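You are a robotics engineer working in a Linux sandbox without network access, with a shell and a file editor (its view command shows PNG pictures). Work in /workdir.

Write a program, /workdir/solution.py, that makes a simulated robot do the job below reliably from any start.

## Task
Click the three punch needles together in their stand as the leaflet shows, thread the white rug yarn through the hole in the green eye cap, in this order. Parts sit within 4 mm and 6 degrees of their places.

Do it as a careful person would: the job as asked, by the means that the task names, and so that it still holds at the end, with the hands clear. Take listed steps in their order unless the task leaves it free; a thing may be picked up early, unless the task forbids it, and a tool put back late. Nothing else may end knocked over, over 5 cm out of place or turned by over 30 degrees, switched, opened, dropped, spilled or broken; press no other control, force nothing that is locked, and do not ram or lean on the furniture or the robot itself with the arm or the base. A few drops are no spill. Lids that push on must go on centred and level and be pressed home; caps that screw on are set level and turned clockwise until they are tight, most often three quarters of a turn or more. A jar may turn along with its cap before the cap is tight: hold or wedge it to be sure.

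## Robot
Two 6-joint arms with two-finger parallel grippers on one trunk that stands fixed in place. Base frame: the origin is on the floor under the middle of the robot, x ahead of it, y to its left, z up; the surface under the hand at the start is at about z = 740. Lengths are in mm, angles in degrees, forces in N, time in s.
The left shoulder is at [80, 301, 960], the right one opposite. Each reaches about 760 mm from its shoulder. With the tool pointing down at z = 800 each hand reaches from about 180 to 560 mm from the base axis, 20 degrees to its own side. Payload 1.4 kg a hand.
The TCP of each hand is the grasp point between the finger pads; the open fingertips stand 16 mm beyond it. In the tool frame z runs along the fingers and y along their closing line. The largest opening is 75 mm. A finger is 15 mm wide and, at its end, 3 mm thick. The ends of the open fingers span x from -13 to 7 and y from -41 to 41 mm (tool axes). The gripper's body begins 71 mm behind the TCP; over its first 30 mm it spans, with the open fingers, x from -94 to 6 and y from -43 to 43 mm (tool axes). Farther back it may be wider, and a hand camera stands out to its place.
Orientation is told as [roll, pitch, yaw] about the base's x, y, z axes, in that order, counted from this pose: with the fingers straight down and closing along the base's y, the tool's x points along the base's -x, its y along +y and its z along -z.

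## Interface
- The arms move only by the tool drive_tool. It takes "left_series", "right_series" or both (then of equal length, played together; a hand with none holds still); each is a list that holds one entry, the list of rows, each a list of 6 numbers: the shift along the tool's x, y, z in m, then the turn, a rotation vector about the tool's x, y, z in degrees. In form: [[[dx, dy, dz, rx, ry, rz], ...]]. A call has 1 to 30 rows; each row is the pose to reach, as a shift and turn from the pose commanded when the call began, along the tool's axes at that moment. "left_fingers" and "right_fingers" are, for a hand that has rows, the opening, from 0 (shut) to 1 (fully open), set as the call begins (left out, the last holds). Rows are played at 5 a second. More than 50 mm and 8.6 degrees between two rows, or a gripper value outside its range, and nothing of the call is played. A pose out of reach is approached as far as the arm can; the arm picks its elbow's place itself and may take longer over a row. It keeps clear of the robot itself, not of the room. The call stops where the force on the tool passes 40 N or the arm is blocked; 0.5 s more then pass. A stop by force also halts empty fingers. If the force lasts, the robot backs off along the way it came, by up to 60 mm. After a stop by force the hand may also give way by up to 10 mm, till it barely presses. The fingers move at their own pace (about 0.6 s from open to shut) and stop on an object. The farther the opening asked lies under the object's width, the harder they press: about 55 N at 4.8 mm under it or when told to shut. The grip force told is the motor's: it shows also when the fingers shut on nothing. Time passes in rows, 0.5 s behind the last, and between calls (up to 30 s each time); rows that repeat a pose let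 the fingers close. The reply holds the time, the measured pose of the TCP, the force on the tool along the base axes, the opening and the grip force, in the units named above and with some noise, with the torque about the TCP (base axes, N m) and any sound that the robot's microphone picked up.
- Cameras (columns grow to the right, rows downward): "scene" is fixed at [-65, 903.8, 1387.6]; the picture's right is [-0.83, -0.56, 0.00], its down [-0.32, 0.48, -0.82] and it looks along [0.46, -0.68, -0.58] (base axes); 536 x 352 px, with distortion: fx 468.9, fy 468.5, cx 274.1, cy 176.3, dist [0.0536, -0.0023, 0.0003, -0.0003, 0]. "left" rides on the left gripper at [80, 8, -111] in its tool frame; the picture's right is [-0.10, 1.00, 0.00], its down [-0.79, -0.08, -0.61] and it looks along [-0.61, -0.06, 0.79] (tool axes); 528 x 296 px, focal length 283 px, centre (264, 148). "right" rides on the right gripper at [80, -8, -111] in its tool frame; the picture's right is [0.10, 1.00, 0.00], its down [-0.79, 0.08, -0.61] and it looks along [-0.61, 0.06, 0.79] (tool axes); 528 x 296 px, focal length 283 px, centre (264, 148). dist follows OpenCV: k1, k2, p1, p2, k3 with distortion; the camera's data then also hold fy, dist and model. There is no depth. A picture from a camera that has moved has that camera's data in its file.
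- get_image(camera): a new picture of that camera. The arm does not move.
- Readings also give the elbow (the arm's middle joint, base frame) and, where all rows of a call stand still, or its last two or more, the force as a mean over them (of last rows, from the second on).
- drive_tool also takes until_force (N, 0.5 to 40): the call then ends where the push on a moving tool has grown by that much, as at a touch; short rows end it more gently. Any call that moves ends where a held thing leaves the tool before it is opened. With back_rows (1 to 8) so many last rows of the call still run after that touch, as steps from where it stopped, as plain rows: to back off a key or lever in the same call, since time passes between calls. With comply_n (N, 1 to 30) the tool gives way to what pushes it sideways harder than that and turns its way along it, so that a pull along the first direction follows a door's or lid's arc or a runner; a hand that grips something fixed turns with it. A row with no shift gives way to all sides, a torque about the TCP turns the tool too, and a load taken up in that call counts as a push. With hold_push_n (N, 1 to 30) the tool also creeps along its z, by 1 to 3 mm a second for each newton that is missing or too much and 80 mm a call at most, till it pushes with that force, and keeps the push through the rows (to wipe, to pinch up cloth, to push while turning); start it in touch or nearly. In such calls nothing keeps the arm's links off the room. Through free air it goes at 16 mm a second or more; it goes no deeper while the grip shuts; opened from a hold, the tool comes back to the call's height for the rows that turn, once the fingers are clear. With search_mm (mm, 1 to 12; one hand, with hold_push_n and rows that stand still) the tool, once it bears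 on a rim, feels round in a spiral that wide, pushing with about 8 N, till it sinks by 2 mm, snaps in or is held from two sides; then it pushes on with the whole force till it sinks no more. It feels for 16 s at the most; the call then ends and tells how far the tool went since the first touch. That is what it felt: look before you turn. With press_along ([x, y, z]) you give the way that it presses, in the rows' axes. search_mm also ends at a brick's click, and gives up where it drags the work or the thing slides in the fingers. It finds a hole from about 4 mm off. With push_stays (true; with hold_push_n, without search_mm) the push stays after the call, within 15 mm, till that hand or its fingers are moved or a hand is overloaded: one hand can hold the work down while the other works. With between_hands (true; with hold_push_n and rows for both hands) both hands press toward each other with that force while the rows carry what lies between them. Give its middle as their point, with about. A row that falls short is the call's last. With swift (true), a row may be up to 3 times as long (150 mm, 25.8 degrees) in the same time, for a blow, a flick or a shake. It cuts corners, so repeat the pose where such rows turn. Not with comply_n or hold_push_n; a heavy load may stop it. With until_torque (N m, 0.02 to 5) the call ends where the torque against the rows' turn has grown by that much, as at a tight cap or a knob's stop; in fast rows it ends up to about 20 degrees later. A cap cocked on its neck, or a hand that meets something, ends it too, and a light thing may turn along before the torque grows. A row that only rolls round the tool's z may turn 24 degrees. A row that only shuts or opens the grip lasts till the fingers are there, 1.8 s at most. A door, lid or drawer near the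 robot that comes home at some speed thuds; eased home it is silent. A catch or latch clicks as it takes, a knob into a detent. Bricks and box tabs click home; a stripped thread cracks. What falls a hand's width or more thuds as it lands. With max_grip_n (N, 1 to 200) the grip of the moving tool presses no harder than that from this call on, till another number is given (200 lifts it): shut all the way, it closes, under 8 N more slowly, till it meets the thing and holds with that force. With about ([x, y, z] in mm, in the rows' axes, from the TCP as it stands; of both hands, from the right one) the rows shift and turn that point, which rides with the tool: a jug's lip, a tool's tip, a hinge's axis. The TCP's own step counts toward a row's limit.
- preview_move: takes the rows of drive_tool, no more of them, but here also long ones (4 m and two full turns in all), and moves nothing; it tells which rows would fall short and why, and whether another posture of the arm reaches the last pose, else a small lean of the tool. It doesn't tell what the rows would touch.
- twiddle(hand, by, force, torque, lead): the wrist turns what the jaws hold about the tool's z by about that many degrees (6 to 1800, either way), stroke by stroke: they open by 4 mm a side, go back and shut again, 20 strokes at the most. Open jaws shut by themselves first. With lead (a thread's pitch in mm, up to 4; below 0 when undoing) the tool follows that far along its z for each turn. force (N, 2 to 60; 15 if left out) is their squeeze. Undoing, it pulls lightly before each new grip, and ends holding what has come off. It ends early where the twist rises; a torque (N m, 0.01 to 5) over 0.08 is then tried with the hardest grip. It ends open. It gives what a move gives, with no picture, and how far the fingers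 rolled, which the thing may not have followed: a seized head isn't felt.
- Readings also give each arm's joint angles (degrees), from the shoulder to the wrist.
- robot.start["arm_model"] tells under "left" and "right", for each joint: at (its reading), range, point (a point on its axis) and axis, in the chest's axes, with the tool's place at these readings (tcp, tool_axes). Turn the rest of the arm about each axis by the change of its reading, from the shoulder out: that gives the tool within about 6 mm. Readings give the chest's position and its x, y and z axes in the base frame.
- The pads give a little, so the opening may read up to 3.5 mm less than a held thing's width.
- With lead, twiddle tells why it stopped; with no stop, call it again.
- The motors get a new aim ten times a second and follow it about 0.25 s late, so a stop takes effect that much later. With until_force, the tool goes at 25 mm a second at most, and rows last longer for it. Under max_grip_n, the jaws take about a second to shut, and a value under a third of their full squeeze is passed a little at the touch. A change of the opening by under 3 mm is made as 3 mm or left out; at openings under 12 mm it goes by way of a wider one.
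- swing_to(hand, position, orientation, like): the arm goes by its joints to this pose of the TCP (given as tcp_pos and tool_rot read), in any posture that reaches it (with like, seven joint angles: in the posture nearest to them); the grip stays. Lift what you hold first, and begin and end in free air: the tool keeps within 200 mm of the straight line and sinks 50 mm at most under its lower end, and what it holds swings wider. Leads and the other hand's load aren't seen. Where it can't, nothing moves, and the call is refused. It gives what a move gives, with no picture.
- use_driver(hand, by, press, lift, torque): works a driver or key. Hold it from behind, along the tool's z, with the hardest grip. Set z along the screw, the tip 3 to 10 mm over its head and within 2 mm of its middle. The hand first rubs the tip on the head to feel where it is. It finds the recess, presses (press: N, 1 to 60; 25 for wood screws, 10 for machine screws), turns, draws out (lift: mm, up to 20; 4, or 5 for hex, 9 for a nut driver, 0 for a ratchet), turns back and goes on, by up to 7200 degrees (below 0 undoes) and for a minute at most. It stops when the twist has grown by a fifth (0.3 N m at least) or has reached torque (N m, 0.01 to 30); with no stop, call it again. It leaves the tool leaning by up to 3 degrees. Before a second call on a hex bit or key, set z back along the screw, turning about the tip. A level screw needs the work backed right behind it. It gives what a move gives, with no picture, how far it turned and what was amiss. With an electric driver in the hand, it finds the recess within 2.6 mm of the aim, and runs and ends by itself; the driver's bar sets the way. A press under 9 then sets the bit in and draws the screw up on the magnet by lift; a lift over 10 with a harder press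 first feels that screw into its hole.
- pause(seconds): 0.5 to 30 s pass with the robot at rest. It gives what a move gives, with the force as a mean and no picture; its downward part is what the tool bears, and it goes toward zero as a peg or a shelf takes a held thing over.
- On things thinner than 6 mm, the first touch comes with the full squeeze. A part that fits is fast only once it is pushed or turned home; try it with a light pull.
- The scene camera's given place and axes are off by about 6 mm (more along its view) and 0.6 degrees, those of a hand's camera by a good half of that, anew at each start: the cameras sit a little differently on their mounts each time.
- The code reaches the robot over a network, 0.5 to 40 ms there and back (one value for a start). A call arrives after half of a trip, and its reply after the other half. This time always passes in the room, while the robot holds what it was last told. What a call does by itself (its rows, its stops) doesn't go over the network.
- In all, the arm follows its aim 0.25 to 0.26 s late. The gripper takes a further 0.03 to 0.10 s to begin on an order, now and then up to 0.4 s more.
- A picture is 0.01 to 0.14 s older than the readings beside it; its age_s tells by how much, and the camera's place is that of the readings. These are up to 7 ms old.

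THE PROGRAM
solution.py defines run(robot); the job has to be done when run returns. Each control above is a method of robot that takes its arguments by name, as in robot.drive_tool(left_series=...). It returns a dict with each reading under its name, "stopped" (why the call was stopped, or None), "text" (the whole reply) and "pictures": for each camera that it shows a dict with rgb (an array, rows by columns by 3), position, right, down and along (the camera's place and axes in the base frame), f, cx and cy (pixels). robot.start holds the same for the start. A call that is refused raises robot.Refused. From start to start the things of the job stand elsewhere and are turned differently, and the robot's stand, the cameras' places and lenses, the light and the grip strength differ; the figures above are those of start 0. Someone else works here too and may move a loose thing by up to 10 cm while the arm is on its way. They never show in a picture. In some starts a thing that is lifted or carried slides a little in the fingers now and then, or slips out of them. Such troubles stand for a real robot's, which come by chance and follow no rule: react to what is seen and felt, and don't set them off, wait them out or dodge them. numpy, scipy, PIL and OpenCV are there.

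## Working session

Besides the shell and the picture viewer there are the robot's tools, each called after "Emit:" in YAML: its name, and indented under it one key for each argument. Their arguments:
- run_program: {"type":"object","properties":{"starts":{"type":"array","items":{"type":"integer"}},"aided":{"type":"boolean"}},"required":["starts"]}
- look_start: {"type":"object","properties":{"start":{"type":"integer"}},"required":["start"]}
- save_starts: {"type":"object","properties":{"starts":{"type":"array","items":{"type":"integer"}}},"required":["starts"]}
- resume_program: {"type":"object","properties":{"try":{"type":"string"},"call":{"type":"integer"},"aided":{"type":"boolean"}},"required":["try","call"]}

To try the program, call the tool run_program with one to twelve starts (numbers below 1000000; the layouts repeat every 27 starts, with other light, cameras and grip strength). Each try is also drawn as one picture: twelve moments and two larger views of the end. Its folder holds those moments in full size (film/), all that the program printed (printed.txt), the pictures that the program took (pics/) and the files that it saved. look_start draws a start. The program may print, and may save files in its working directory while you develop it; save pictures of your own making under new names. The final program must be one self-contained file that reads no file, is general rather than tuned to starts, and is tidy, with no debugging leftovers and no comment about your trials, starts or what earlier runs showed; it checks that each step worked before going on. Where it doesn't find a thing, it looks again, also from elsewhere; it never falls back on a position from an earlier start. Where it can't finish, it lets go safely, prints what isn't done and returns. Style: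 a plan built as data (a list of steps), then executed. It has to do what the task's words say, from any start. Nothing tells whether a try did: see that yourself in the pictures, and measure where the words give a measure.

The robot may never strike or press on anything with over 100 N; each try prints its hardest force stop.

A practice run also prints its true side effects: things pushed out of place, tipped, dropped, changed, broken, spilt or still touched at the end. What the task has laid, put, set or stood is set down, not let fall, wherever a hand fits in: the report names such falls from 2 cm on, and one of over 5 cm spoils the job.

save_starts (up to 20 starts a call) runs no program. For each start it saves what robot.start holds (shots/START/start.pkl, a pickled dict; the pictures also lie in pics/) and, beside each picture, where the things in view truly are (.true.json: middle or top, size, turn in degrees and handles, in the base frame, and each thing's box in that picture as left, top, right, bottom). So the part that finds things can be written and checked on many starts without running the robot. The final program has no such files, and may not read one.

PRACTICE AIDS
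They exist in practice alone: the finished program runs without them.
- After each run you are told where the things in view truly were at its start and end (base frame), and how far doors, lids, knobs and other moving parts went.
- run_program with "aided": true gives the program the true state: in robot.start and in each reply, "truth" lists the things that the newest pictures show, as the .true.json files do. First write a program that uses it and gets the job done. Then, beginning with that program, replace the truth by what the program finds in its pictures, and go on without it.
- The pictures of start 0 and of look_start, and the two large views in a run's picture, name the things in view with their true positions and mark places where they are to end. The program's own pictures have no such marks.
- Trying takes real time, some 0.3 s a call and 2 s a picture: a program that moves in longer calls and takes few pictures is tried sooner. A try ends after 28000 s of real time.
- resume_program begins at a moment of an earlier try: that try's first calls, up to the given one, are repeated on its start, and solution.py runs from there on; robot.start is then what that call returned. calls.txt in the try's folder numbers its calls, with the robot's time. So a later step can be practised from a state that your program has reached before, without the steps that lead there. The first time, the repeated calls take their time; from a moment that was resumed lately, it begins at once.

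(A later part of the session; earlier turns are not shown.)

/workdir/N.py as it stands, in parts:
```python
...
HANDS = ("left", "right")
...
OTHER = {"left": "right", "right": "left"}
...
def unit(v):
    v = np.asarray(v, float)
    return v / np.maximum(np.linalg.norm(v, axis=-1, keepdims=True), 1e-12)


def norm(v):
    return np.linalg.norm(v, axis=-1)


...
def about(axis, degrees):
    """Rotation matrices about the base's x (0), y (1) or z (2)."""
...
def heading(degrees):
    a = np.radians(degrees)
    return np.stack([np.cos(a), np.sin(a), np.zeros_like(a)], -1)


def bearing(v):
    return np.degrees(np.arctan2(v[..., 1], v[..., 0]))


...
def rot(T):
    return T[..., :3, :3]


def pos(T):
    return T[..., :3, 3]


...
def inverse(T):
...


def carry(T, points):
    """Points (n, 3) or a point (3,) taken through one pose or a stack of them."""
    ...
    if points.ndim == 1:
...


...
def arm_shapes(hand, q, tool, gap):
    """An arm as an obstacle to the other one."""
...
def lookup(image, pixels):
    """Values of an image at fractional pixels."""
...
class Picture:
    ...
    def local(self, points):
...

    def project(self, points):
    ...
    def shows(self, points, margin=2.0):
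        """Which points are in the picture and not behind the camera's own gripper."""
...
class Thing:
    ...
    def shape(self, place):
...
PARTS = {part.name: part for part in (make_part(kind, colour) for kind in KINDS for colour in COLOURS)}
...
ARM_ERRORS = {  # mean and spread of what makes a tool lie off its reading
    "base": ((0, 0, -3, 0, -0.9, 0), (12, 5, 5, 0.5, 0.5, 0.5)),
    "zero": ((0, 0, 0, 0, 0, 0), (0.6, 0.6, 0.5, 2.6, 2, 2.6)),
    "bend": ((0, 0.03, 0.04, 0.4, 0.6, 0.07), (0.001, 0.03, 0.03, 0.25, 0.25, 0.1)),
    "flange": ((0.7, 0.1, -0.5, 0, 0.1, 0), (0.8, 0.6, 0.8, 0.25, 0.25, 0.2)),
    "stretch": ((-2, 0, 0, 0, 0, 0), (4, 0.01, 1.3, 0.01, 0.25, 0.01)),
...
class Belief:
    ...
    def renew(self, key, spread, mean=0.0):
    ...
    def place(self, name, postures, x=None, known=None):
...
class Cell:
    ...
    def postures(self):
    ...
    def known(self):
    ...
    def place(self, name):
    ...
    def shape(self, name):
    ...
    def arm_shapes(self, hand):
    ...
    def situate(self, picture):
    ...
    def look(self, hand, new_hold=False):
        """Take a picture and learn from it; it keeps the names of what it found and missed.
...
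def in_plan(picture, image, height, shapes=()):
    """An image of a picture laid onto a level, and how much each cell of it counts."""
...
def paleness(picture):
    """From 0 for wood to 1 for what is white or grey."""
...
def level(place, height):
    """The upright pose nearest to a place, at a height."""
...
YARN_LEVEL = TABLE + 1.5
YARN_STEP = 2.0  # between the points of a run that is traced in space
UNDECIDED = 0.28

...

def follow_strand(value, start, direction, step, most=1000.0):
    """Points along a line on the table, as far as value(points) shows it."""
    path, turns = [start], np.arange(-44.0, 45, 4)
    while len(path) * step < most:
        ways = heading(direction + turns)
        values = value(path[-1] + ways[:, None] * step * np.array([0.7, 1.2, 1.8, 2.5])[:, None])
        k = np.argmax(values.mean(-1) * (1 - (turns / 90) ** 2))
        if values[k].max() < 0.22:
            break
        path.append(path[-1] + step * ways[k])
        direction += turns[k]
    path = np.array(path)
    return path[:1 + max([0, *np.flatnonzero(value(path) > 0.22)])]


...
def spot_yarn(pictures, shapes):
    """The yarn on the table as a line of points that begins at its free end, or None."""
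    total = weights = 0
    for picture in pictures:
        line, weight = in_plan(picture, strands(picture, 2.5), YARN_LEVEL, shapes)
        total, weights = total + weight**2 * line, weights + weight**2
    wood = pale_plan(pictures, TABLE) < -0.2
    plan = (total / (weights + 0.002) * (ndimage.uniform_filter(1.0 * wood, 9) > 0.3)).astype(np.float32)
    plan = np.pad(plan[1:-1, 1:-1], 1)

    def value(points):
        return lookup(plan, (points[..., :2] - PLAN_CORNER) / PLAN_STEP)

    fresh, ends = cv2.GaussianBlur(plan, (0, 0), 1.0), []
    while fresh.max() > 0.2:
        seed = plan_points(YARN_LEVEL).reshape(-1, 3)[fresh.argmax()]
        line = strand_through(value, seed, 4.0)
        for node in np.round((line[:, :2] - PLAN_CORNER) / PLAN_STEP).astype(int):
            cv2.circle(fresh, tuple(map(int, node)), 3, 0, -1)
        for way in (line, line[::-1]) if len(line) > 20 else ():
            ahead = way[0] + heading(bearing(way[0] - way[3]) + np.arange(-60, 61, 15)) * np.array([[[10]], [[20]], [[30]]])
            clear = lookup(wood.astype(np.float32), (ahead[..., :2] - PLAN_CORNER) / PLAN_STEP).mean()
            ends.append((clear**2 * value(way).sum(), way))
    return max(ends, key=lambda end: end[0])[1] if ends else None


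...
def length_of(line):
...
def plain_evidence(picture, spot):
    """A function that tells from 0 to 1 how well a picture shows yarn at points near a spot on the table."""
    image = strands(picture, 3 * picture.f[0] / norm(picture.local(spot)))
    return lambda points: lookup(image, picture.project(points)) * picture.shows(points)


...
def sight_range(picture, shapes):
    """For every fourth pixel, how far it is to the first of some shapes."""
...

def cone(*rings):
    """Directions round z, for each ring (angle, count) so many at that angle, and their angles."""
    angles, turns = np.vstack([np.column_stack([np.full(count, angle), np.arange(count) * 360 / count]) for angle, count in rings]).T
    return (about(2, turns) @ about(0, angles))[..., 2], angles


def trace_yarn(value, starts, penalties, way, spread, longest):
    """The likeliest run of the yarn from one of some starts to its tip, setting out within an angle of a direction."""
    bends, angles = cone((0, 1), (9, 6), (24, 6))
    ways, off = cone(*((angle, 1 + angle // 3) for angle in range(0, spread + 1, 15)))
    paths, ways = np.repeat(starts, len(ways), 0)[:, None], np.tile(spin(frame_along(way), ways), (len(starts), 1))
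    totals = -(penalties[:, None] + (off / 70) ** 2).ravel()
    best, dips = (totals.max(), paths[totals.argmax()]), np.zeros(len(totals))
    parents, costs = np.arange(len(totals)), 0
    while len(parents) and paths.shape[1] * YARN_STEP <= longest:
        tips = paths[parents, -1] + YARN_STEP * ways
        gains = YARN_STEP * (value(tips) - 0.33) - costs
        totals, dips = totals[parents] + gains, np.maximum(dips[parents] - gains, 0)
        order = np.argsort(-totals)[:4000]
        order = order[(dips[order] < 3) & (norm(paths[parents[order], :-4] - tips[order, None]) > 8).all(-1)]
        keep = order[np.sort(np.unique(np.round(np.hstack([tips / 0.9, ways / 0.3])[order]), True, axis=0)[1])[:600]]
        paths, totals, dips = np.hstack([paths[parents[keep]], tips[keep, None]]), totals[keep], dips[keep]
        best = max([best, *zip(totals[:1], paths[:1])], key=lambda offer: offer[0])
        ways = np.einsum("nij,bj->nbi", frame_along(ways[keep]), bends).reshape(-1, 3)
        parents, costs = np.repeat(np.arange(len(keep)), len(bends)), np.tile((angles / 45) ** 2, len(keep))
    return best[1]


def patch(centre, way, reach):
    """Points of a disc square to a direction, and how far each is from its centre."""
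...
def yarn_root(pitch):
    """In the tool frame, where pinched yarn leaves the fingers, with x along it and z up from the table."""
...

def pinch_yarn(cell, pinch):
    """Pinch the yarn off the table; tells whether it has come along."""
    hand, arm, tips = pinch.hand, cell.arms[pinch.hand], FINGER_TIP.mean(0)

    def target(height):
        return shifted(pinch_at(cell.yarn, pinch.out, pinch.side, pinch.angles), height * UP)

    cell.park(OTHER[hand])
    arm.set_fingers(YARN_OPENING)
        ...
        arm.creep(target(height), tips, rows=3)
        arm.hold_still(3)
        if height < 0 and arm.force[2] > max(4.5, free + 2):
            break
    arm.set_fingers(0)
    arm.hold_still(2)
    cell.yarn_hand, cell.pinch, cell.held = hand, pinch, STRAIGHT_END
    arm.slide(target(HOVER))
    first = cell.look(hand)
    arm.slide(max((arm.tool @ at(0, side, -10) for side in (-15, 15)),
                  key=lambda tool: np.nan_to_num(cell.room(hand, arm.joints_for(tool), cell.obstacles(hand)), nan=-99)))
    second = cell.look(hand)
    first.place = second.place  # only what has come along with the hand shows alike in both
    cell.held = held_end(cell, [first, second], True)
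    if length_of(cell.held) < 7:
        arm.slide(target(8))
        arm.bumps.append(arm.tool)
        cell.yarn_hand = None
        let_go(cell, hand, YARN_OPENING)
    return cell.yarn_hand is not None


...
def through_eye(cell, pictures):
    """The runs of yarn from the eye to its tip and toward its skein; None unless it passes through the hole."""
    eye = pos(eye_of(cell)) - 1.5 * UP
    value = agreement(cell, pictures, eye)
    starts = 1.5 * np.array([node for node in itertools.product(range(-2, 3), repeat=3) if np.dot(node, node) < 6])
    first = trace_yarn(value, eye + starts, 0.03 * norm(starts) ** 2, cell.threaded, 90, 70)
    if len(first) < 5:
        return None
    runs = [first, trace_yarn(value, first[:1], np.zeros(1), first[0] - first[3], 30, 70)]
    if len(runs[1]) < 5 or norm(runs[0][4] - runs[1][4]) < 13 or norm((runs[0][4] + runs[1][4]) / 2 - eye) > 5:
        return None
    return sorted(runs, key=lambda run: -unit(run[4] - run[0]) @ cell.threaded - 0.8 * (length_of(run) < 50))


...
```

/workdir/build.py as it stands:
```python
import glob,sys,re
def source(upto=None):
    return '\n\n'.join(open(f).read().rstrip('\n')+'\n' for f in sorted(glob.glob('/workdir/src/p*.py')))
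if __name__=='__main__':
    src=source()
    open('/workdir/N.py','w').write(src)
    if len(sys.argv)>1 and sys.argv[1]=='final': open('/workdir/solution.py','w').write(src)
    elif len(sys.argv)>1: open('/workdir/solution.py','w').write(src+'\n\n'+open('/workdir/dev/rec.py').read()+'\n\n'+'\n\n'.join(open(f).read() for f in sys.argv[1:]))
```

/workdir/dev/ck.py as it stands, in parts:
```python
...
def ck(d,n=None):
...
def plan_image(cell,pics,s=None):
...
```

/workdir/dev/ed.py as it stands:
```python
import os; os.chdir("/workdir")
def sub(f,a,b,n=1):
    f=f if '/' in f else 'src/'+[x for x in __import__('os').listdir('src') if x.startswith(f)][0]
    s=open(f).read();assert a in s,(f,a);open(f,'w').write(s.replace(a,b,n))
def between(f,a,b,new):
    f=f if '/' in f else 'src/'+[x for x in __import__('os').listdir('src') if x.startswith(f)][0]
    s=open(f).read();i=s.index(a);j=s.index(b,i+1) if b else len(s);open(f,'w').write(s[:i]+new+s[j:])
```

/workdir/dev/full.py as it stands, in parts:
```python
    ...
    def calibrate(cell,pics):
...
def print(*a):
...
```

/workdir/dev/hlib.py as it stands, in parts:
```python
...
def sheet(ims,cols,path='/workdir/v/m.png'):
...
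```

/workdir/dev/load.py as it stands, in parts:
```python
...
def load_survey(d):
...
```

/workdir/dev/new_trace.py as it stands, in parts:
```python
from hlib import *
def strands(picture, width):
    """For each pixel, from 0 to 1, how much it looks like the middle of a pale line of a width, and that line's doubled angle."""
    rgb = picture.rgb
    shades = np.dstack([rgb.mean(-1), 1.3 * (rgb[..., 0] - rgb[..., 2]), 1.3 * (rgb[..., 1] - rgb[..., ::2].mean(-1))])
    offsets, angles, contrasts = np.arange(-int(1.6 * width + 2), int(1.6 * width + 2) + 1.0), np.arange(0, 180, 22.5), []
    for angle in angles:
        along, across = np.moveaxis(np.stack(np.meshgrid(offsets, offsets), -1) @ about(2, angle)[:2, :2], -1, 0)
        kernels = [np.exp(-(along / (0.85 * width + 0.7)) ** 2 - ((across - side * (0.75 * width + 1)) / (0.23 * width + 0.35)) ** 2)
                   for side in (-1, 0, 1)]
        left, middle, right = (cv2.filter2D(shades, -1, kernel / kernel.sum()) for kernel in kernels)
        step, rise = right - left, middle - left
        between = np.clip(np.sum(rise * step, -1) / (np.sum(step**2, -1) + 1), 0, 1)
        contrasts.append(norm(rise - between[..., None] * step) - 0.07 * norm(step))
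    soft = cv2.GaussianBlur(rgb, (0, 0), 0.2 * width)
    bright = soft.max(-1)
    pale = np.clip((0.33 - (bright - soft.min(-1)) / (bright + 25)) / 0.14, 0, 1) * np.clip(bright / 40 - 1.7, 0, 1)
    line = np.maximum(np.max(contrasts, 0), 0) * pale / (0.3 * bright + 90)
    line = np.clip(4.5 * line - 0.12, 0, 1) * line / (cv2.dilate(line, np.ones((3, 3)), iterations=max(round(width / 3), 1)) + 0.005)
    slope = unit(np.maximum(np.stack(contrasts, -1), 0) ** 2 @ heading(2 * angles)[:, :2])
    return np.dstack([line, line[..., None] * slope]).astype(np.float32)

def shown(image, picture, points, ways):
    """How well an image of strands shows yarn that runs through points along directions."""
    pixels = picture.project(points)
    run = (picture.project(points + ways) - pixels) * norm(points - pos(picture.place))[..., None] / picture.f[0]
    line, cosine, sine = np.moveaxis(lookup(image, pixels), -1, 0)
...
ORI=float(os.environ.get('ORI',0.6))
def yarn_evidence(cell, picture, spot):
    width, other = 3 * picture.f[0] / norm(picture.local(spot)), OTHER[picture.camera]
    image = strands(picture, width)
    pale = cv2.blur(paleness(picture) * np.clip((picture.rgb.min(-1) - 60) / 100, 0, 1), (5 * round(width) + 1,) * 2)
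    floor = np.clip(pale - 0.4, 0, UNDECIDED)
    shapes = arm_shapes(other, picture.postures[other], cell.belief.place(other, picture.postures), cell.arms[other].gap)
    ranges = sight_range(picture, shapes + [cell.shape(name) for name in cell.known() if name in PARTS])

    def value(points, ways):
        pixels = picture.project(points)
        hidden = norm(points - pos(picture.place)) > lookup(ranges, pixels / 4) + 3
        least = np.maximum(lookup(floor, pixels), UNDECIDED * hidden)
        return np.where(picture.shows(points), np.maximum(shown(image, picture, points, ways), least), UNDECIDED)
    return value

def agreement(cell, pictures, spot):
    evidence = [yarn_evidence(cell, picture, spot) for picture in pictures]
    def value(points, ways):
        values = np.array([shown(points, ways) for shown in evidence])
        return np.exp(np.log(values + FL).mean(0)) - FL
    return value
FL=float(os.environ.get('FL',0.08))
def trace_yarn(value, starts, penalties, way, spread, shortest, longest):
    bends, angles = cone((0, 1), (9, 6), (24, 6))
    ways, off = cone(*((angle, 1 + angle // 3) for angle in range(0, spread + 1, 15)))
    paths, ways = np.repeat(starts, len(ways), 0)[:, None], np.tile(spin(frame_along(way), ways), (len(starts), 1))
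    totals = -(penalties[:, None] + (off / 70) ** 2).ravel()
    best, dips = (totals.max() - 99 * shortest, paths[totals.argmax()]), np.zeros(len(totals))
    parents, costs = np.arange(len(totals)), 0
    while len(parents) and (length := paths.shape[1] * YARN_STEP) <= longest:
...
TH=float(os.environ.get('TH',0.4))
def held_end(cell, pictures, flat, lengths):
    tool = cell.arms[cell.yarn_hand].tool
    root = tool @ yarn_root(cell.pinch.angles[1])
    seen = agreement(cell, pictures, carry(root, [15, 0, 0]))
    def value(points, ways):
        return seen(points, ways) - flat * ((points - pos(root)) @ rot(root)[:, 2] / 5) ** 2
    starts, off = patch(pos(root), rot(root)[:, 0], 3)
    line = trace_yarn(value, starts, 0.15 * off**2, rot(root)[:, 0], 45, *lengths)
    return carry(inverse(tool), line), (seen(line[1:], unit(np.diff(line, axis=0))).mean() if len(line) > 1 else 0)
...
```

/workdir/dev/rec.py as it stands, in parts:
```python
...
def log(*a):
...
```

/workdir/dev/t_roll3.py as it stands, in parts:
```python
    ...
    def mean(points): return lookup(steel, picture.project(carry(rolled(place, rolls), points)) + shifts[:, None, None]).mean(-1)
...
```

View /workdir/v/m2.png

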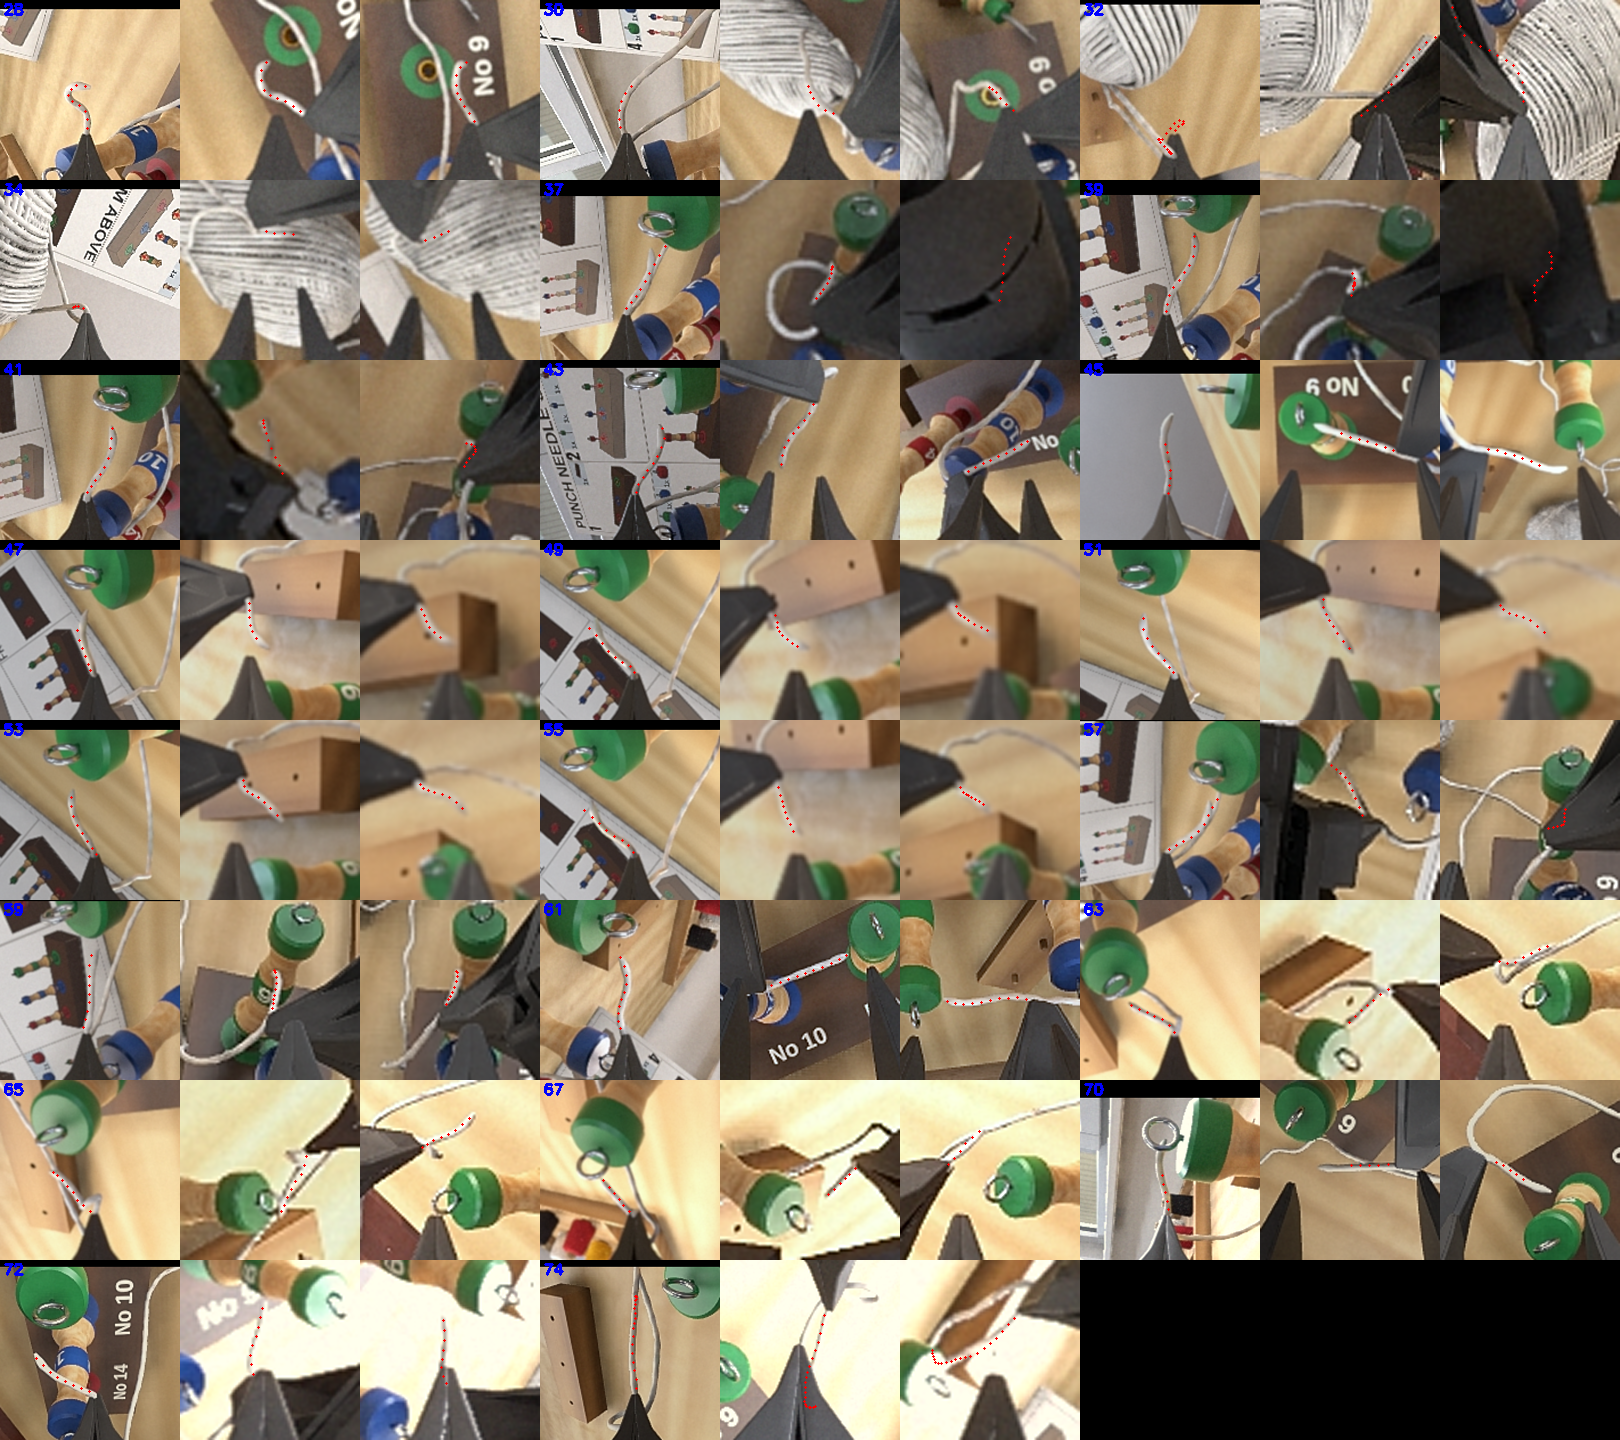

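View /workdir/v/m.png

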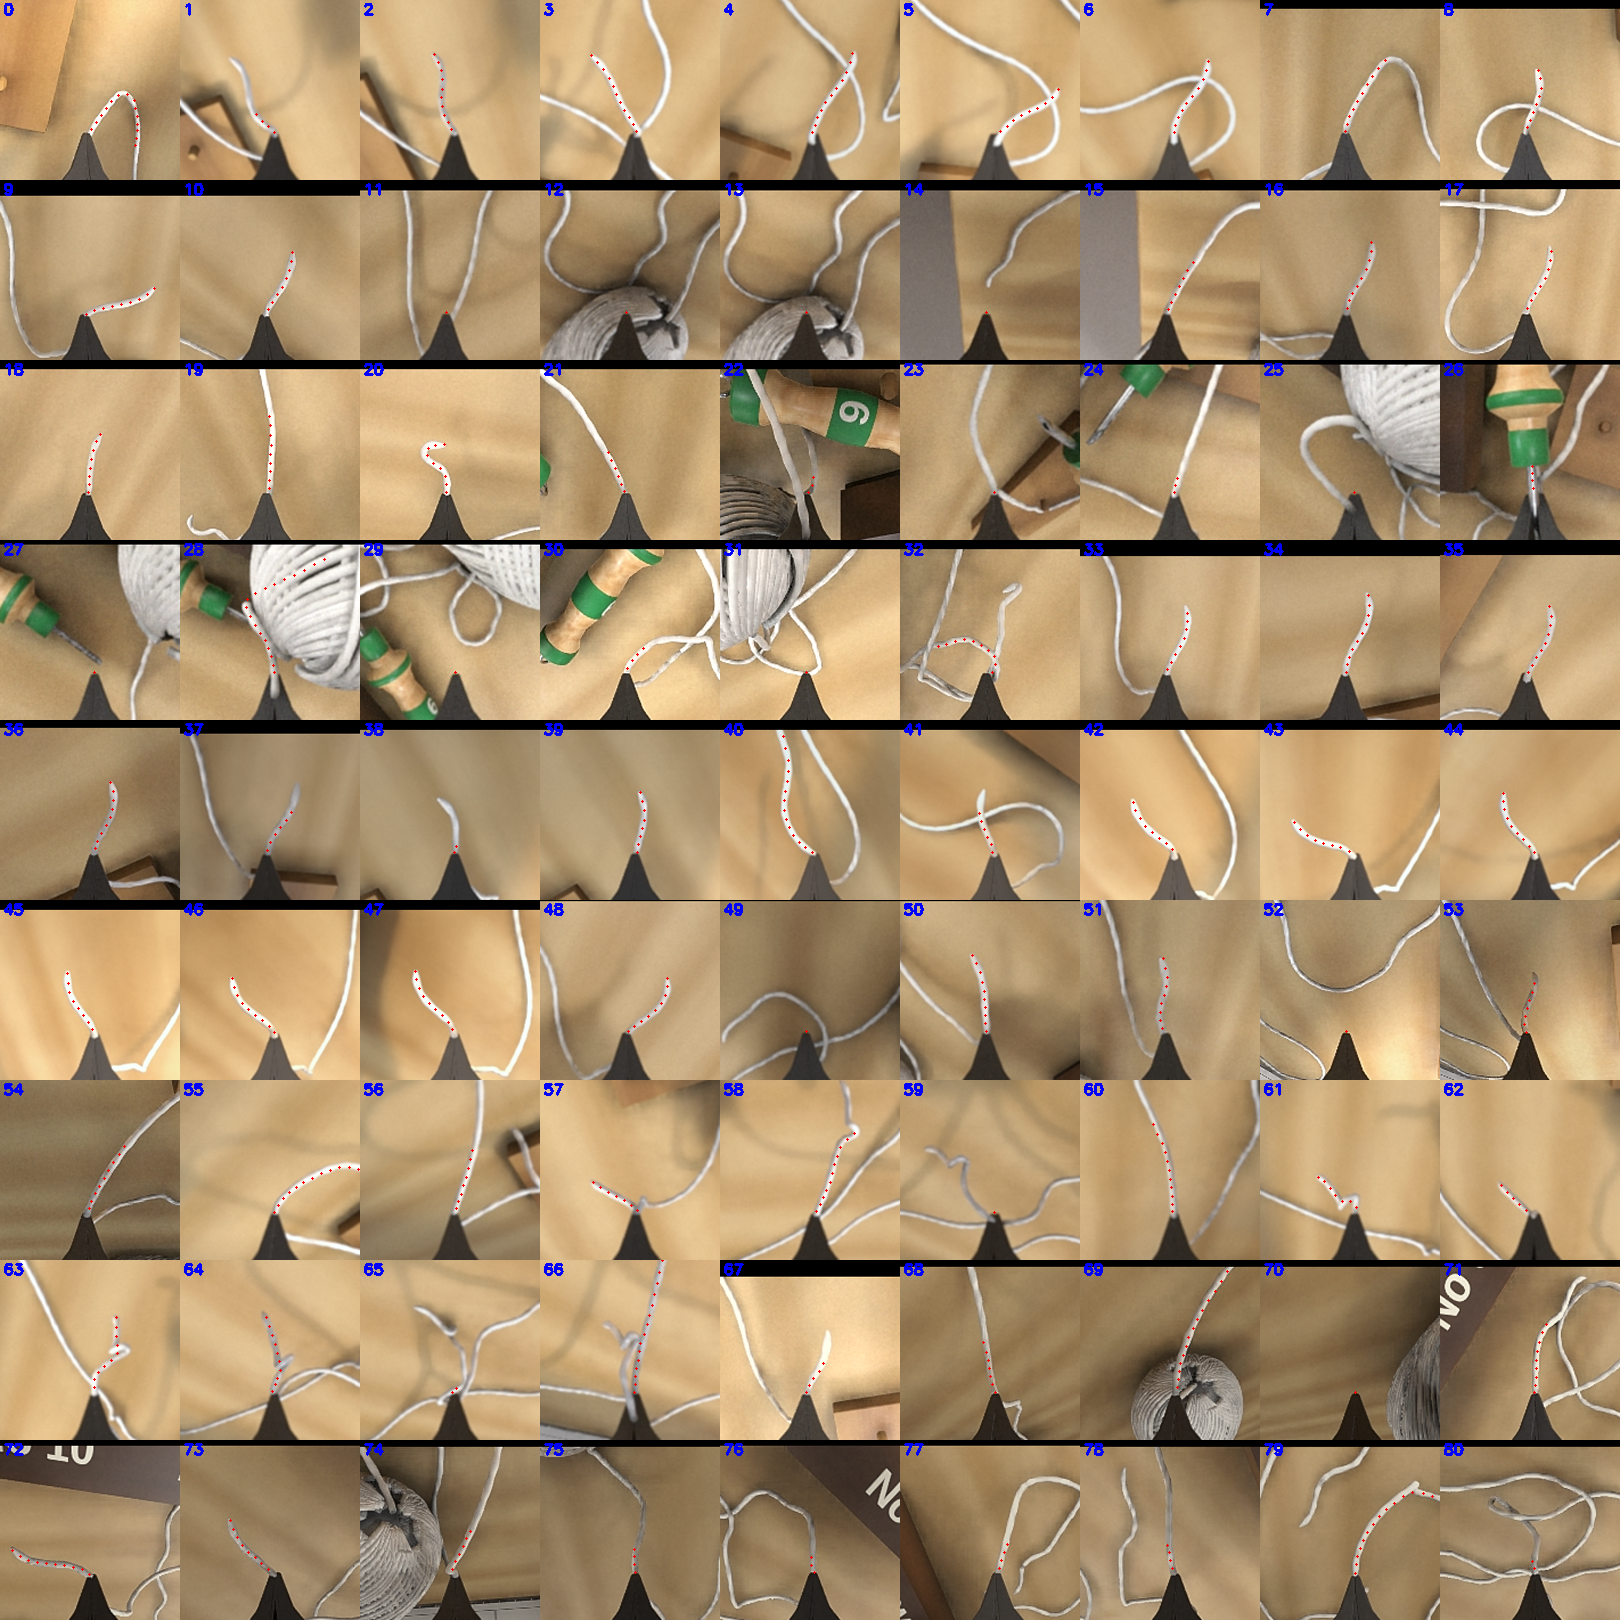

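```bash
cd /workdir; cp -r src src_c10; export OMP_NUM_THREADS=1 OPENBLAS_NUM_THREADS=1; cat > /tmp/e.py <<'EOF'
import sys;sys.path.insert(0,'/workdir/dev')
from ed import *
between('pb','def strands','def follow_strand','''def strands(picture, width):
    """For each pixel, from 0 to 1, how much it looks like the middle of a pale line about so many pixels wide.

    Such a line may be lighter or darker than its ground. Two more channels hold its doubled angle.
    """
    rgb, reach, angles, contrasts = picture.rgb, int(1.6 * width + 2), np.arange(0, 180, 22.5), []
    shades = np.dstack([rgb.mean(-1), 1.3 * (rgb[..., 0] - rgb[..., 2]), 1.3 * (rgb[..., 1] - rgb[..., ::2].mean(-1))])
    grid = np.stack(np.meshgrid(*[np.arange(-reach, reach + 1.0)] * 2), -1)
    for angle in angles:
        offsets = [grid @ about(2, angle)[:2, :2] - [0, side * (0.75 * width + 1)] for side in (-1, 0, 1)]
        kernels = [np.exp(-norm(offset / [0.85 * width + 0.7, 0.23 * width + 0.35]) ** 2) for offset in offsets]
        left, middle, right = (cv2.filter2D(shades, -1, kernel / kernel.sum()) for kernel in kernels)
        step, rise = right - left, middle - left
        between = np.clip(np.sum(rise * step, -1) / (np.sum(step**2, -1) + 1), 0, 1)
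        contrasts.append(np.maximum(norm(rise - between[..., None] * step) - 0.07 * norm(step), 0))
    soft, contrasts = cv2.GaussianBlur(rgb, (0, 0), 0.2 * width), np.stack(contrasts, -1)
    bright = soft.max(-1)
    pale = np.clip((0.33 - (bright - soft.min(-1)) / (bright + 25)) / 0.14, 0, 1) * np.clip(bright / 40 - 1.7, 0, 1)
    line = contrasts.max(-1) * pale / (0.3 * bright + 90)
    crest = line / (cv2.dilate(line, np.ones((3, 3)), iterations=max(round(width / 3), 1)) + 0.005)
    channels = np.dstack([np.ones_like(line), unit(contrasts**2 @ heading(2 * angles)[:, :2])])
    return (channels * (np.clip(4.5 * line - 0.12, 0, 1) * crest)[..., None]).astype(np.float32)


''')
sub('pb','in_plan(picture, strands(picture, 2.5), YARN_LEVEL, shapes)','in_plan(picture, strands(picture, 2.5)[..., 0], YARN_LEVEL, shapes)')
sub('pb','''norm(picture.local(spot)))
    return lambda points: lookup(image, picture.project(points)) * picture''','''norm(picture.local(spot)))
    return lambda points: lookup(image, picture.project(points))[..., 0] * picture''')
between('pb','def yarn_evidence','def cone','''def yarn_evidence(cell, picture, spot):
    """A function that tells from 0 to 1 how well a picture shows yarn that runs through points near a spot along directions.

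    Where they are hidden or lie before a pale ground, it is undecided.
    """
    scale, other = picture.f[0] / norm(picture.local(spot)), OTHER[picture.camera]
    pale = cv2.blur(paleness(picture) * np.clip((picture.rgb.min(-1) - 60) / 100, 0, 1), (5 * round(3 * scale) + 1,) * 2)
    image = np.dstack([strands(picture, 3 * scale), np.clip(pale - 0.4, 0, UNDECIDED)])
    shapes = arm_shapes(other, picture.postures[other], cell.belief.place(other, picture.postures), cell.arms[other].gap)
    ranges = sight_range(picture, shapes + [cell.shape(name) for name in cell.known() if name in PARTS])

    def value(points, ways):
        pixels = picture.project(points)
        (line, cosine, sine, least), run = lookup(image, pixels).T, (picture.project(points + ways) - pixels) / scale
        doubled = heading(2 * bearing(run))
        line -= 0.6 * np.minimum(2 * norm(run), 1) * (line - doubled[:, 0] * cosine - doubled[:, 1] * sine)
        hidden = norm(points - pos(picture.place)) > lookup(ranges, pixels / 4) + 3
        return np.where(picture.shows(points), np.maximum(line, np.maximum(least, UNDECIDED * hidden)), UNDECIDED)

    return value


def agreement(cell, pictures, spot):
    """The evidence of several pictures together, in which one that denies the yarn weighs most."""
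    evidence = [yarn_evidence(cell, picture, spot) for picture in pictures]
    return lambda points, ways: np.exp(np.mean([np.log(shown(points, ways) + 0.08) for shown in evidence], 0)) - 0.08


''')
sub('pb','''def trace_yarn(value, starts, penalties, way, spread, longest):
    """The likeliest run of the yarn from one of some starts to its tip, setting out within an angle of a direction."""''','''def trace_yarn(value, starts, penalties, way, spread, expected=0.0):
    """The likeliest run of the yarn from one of some starts to its tip, setting out within an angle of a direction.

    Up to its expected length, little evidence is enough.
    """''')
sub('pb','''    while len(parents) and paths.shape[1] * YARN_STEP <= longest:
        tips = paths[parents, -1] + YARN_STEP * ways
        gains = YARN_STEP * (value(tips) - 0.33) - costs
''','''    while len(parents) and (length := paths.shape[1] * YARN_STEP) <= (1.25 * expected or LONGEST_RUN):
        tips = paths[parents, -1] + YARN_STEP * ways
        gains = YARN_STEP * (value(tips, ways) - np.interp(length - expected, [-5, 1, 9], [0.17, 0.43, 0.43 + 0.15 * (expected > 0)])) - costs
''')
sub('pb','UNDECIDED = 0.28','LONGEST_RUN = 70.0\nUNDECIDED = 0.28')
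between('pc','def held_end','def pinch_yarn','''def held_end(cell, pictures, expected=0.0):
    """The yarn from the fingers to its tip, in the tool frame; from one picture alone, as if it lay level."""
    tool = cell.arms[cell.yarn_hand].tool
    root = tool @ yarn_root(cell.pinch.angles[1])
    seen = agreement(cell, pictures, carry(root, [15, 0, 0]))

    def value(points, ways):
        return seen(points, ways) - (len(pictures) == 1) * ((points - pos(root)) @ rot(root)[:, 2] / 3) ** 2

    starts, off = patch(pos(root), rot(root)[:, 0], 3)
    return carry(inverse(tool), trace_yarn(value, starts, 0.15 * off**2, rot(root)[:, 0], 60, expected))


''')
sub('pc','''    first = cell.look(hand)
''','''    first = held_end(cell, [cell.look(hand)])
''')
between('pc','    second = cell.look(hand)','    if length_of(cell.held) < 7:','''    cell.held = min(first, held_end(cell, [cell.look(hand)]), key=len)  # what lies behind it cannot prolong it twice
''')
sub('pc','cell.threaded, 90, 70)','cell.threaded, 90)');sub('pc','first[0] - first[3], 30, 70)','first[0] - first[3], 30)')
EOF
python3 /tmp/e.py; python3 build.py; cat dev/t_find.py; ls runs/*/survey.pkl | cut -d/ -f2 | tr '\n' ' '
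```

```text
from load import *
import plot
def one(d):
    s=int(d.split('start')[1])%27;cell,pics=load_survey(d);t=time.time()
    try: views=calibrate(cell,pics)
    except Trouble as e: return f'{d} {e}'
    T=TR.truth(s);out=[f'{d} {time.time()-t:.0f}s']
    for p,f in views: p.found=f
    off=centre_of('stand',cell.place('stand'))-T['needle stand']['centre']
    for n in THINGS:
        if tname(n) not in T: out.append(n+(' ok?' if n in cell.known() else ' MISSING?'));continue
        if n not in cell.known(): out.append(n+' MISSING');continue
        P=cell.place(n);e=centre_of(n,P)-T[tname(n)]['centre']-off*[1,1,0];tl=angle_between(P[:3,2],UP)-T[tname(n)]['tilt']
        if norm(e)>3 or abs(tl)>4: out.append(f"{n}{np.round(e,1).tolist()} t{tl:.0f} v{sum(n in f for _,f in views)}")
    for n in ('point block','handle rest','skein'):
        k=n.replace('skein','rug wool skein')
        if k not in T: continue
        B=cell.furniture[n][0].place
        e=(pos(B)-off-T[k]['centre'])[:2];y=wrap(bearing(B[:3,0])-T[k]['yaw'],180)
        if norm(e)>4 or abs(y)>3: out.append(f'{n} {e.round()} yaw {y:.0f}')
    out.append(str(np.round(cell.fits,2)))
    plot.grid([draw(cell,p,scale=1) for p in pics],3,f'/workdir/v/f{s}.png')
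    cell.robot=None
    for a in cell.arms.values(): a.robot=None
    pickle.dump(cell,open(f'/workdir/runs/{d}/cell.pkl','wb'))
    return ' | '.join(out)
if __name__=='__main__':
    from multiprocessing import Pool
    for o in Pool(2).imap(one,[a.split('/')[-1] for a in sys.argv[1:]]): print(o)
009_start0 009_start1 011_start0 011_start1 011_start12 011_start16 011_start20 011_start23 011_start3 011_start7 029_start0 029_start18 030_start0 030_start18 031_start0 031_start18 033_start1 033_start18 033_start2 033_start4 033_start7 033_start9 034_start1 034_start2 034_start9 035_start1 035_start10 035_start11 035_start14 035_start15 035_start16 035_start17 035_start20 035_start21 035_start23 035_start26 035_start8 
```

```bash
cd /workdir/dev; export OMP_NUM_THREADS=1 OPENBLAS_NUM_THREADS=1; cat > t_spot.py <<'EOF'
from hlib import *
DS='031_start0 035_start1 034_start2 033_start4 033_start7 035_start8 034_start9 035_start10 035_start11 035_start14 035_start15 035_start16 035_start17 033_start18 035_start20 035_start21 035_start23 035_start26 011_start3 011_start12'.split()
def get(d):
    cell,pics=load_survey(d)
    if glob.glob(f'/workdir/runs/{d}/ck_*.pkl') and d>'033':
        c=ck(d);cell.belief=c.belief;cell.furniture=c.furniture;cell.span=c.span
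        for h in HANDS:
            if (h,'stretch') not in c.belief.slots: c.belief.renew((h,'stretch'),*ARM_ERRORS['stretch'][::-1])
            cell.arms[h].belief=c.belief
    for p in pics:
        if d<'037': p.rgb=p.rgb*cell.gains[p.camera].astype(np.float32)
    if 'leaflet' not in cell.furniture: calibrate(cell,pics)
    for p in pics: cell.situate(p)
    return cell,pics
def one(d):
    cell,pics=get(d);t=time.time();cell.yarn=spot_yarn(pics,[cell.shape('stand')]);t=time.time()-t
    im=plan_image(cell,pics,d[9:]);cell.robot=None
    for a in cell.arms.values(): a.robot=None
    pickle.dump(cell,open(f'/workdir/v/cell_{d[9:]}.pkl','wb'))
    return f'{d} {t:.1f}s {None if cell.yarn is None else (cell.yarn[0].round(),round(length_of(cell.yarn)))}',im
if __name__=='__main__':
    from multiprocessing import Pool
    R=Pool(2).map(one,sys.argv[1:] or DS,1);print('\n'.join(r[0] for r in R));sheet([cv2.resize(r[1][20:400],None,fx=.53,fy=.53,interpolation=cv2.INTER_AREA) for r in R],4)
EOF
timeout 570 python3 t_spot.py 2>&1 | tail -22
```

```text
  File "/workdir/dev/t_spot.py", line 16, in one
    cell,pics=get(d);t=time.time();cell.yarn=spot_yarn(pics,[cell.shape('stand')]);t=time.time()-t
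              ~~~^^^
  File "/workdir/dev/t_spot.py", line 12, in get
    if 'leaflet' not in cell.furniture: calibrate(cell,pics)
                                        ~~~~~~~~~^^^^^^^^^^^
  File "/workdir/N.py", line 1787, in calibrate
    raise Trouble("the stand is not in sight of both hands")
N.Trouble: the stand is not in sight of both hands
"""

The above exception was the direct cause of the following exception:

Traceback (most recent call last):
  File "/workdir/dev/t_spot.py", line 23, in <module>
    R=Pool(2).map(one,sys.argv[1:] or DS,1);print('\n'.join(r[0] for r in R));sheet([cv2.resize(r[1][20:400],None,fx=.53,fy=.53,interpolation=cv2.INTER_AREA) for r in R],4)
N.Trouble: the stand is not in sight of both hands
```

View /workdir/v/m.png

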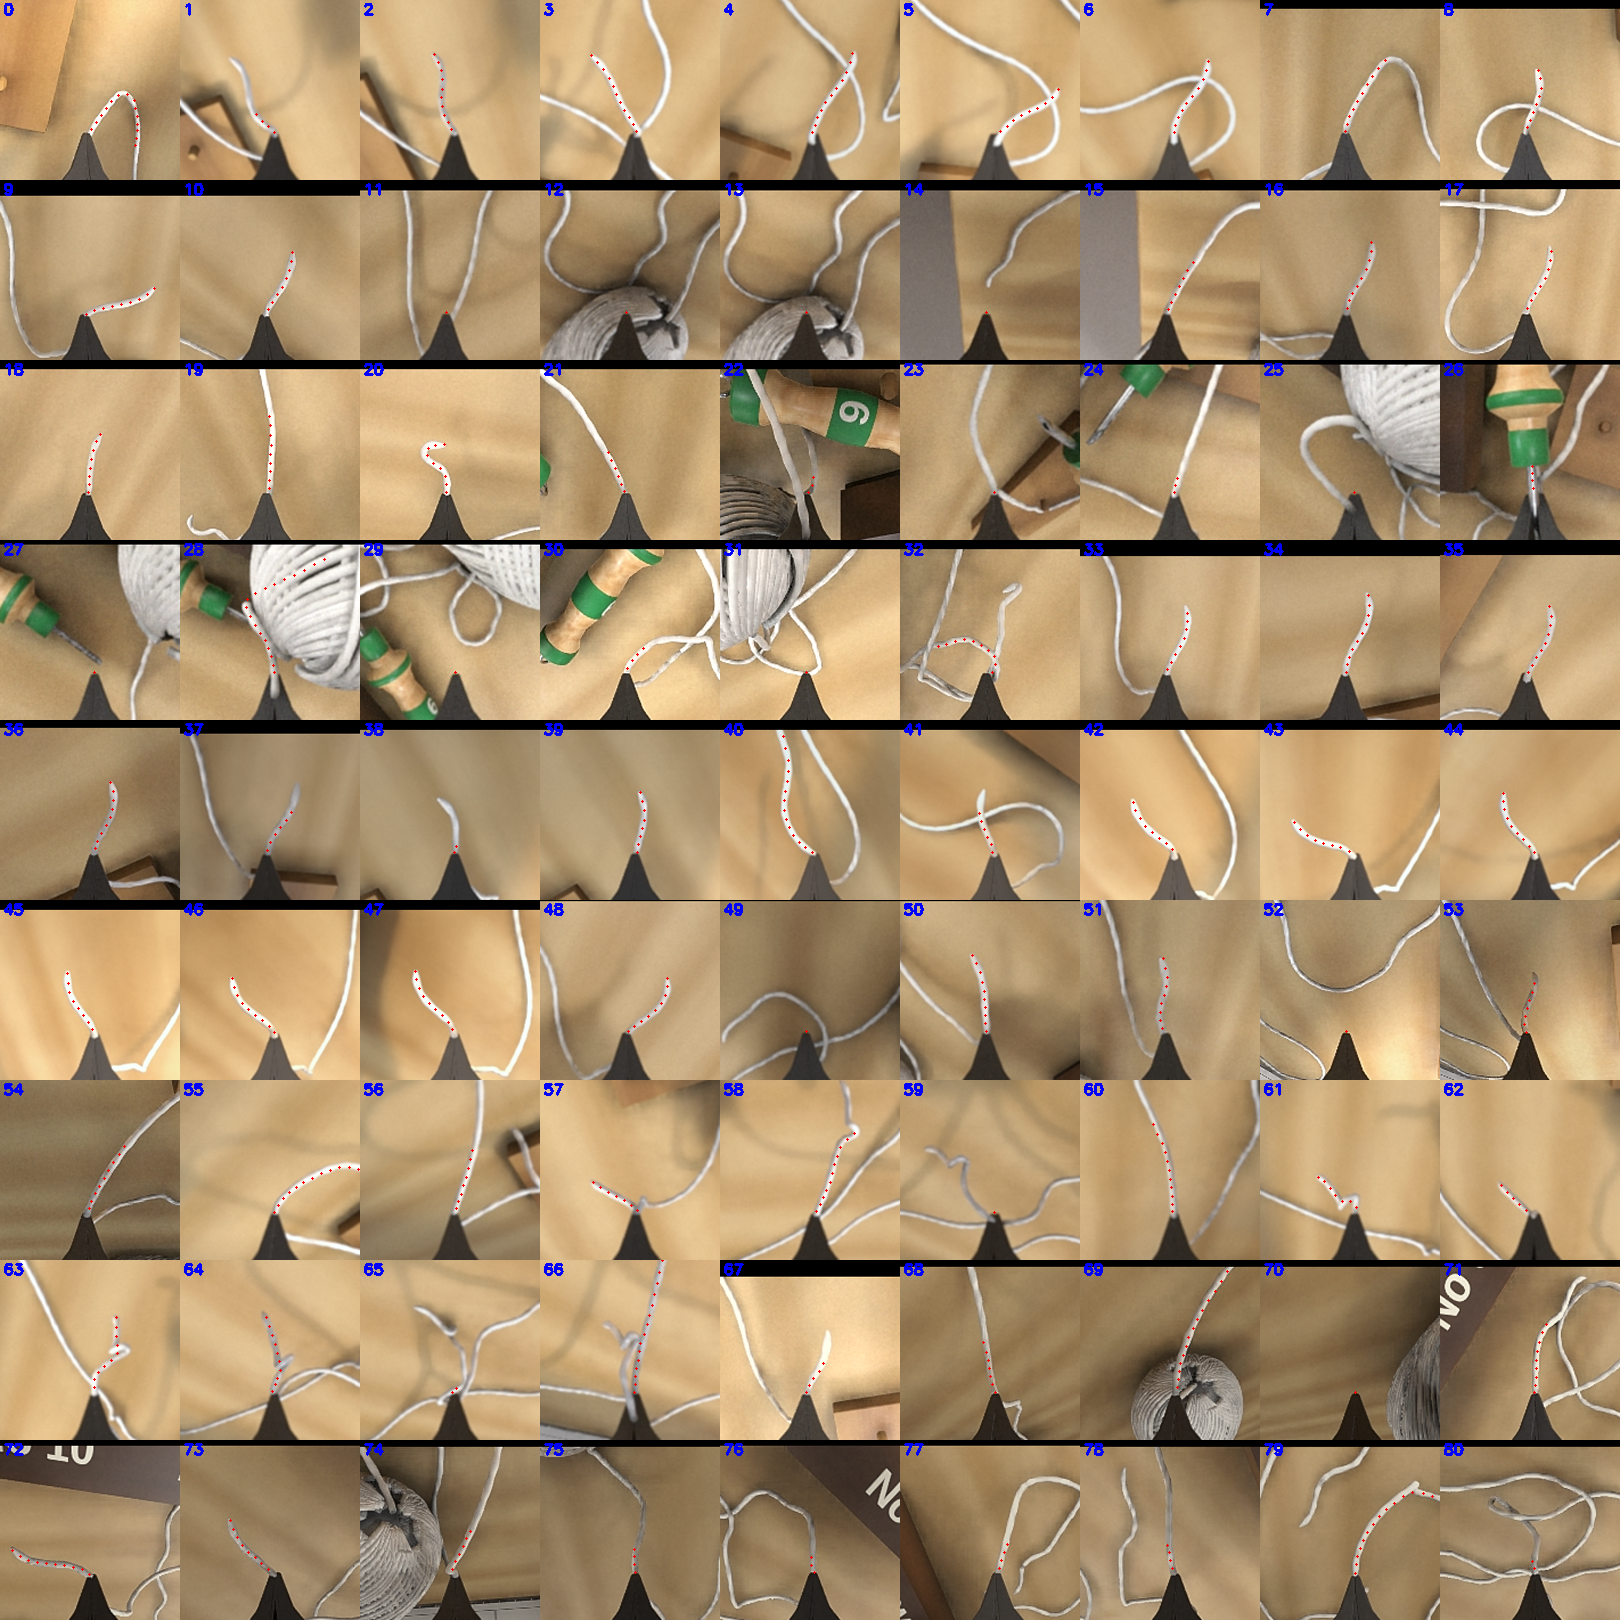

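```bash
cd /workdir/dev; export OMP_NUM_THREADS=1 OPENBLAS_NUM_THREADS=1; sed -i 's/ 011_start3 011_start12//' t_spot.py; timeout 570 python3 t_spot.py 2>&1 | tail -22
```

```text
031_start0 12.7s (array([ 413., -235.,  742.]), 652)
035_start1 12.1s (array([ 575., -197.,  742.]), 708)
034_start2 11.9s (array([ 553., -287.,  742.]), 692)
033_start4 12.6s (array([ 515., -250.,  742.]), 472)
033_start7 12.0s (array([ 596., -342.,  742.]), 460)
035_start8 11.9s (array([ 498., -195.,  742.]), 692)
034_start9 11.9s (array([ 432., -241.,  742.]), 696)
035_start10 12.1s (array([ 515., -254.,  742.]), 248)
035_start11 12.1s (array([ 420., -314.,  742.]), 684)
035_start14 12.0s (array([ 582., -230.,  742.]), 444)
035_start15 11.6s (array([ 645., -315.,  742.]), 704)
035_start16 11.7s (array([ 470., -336.,  742.]), 552)
035_start17 11.7s (array([ 467., -296.,  742.]), 684)
033_start18 11.8s (array([ 481., -145.,  742.]), 200)
035_start20 12.2s (array([ 478., -140.,  742.]), 336)
035_start21 12.1s (array([ 555., -367.,  742.]), 692)
035_start23 11.9s (array([ 520., -188.,  742.]), 504)
035_start26 11.9s (array([530., -58., 742.]), 696)
```

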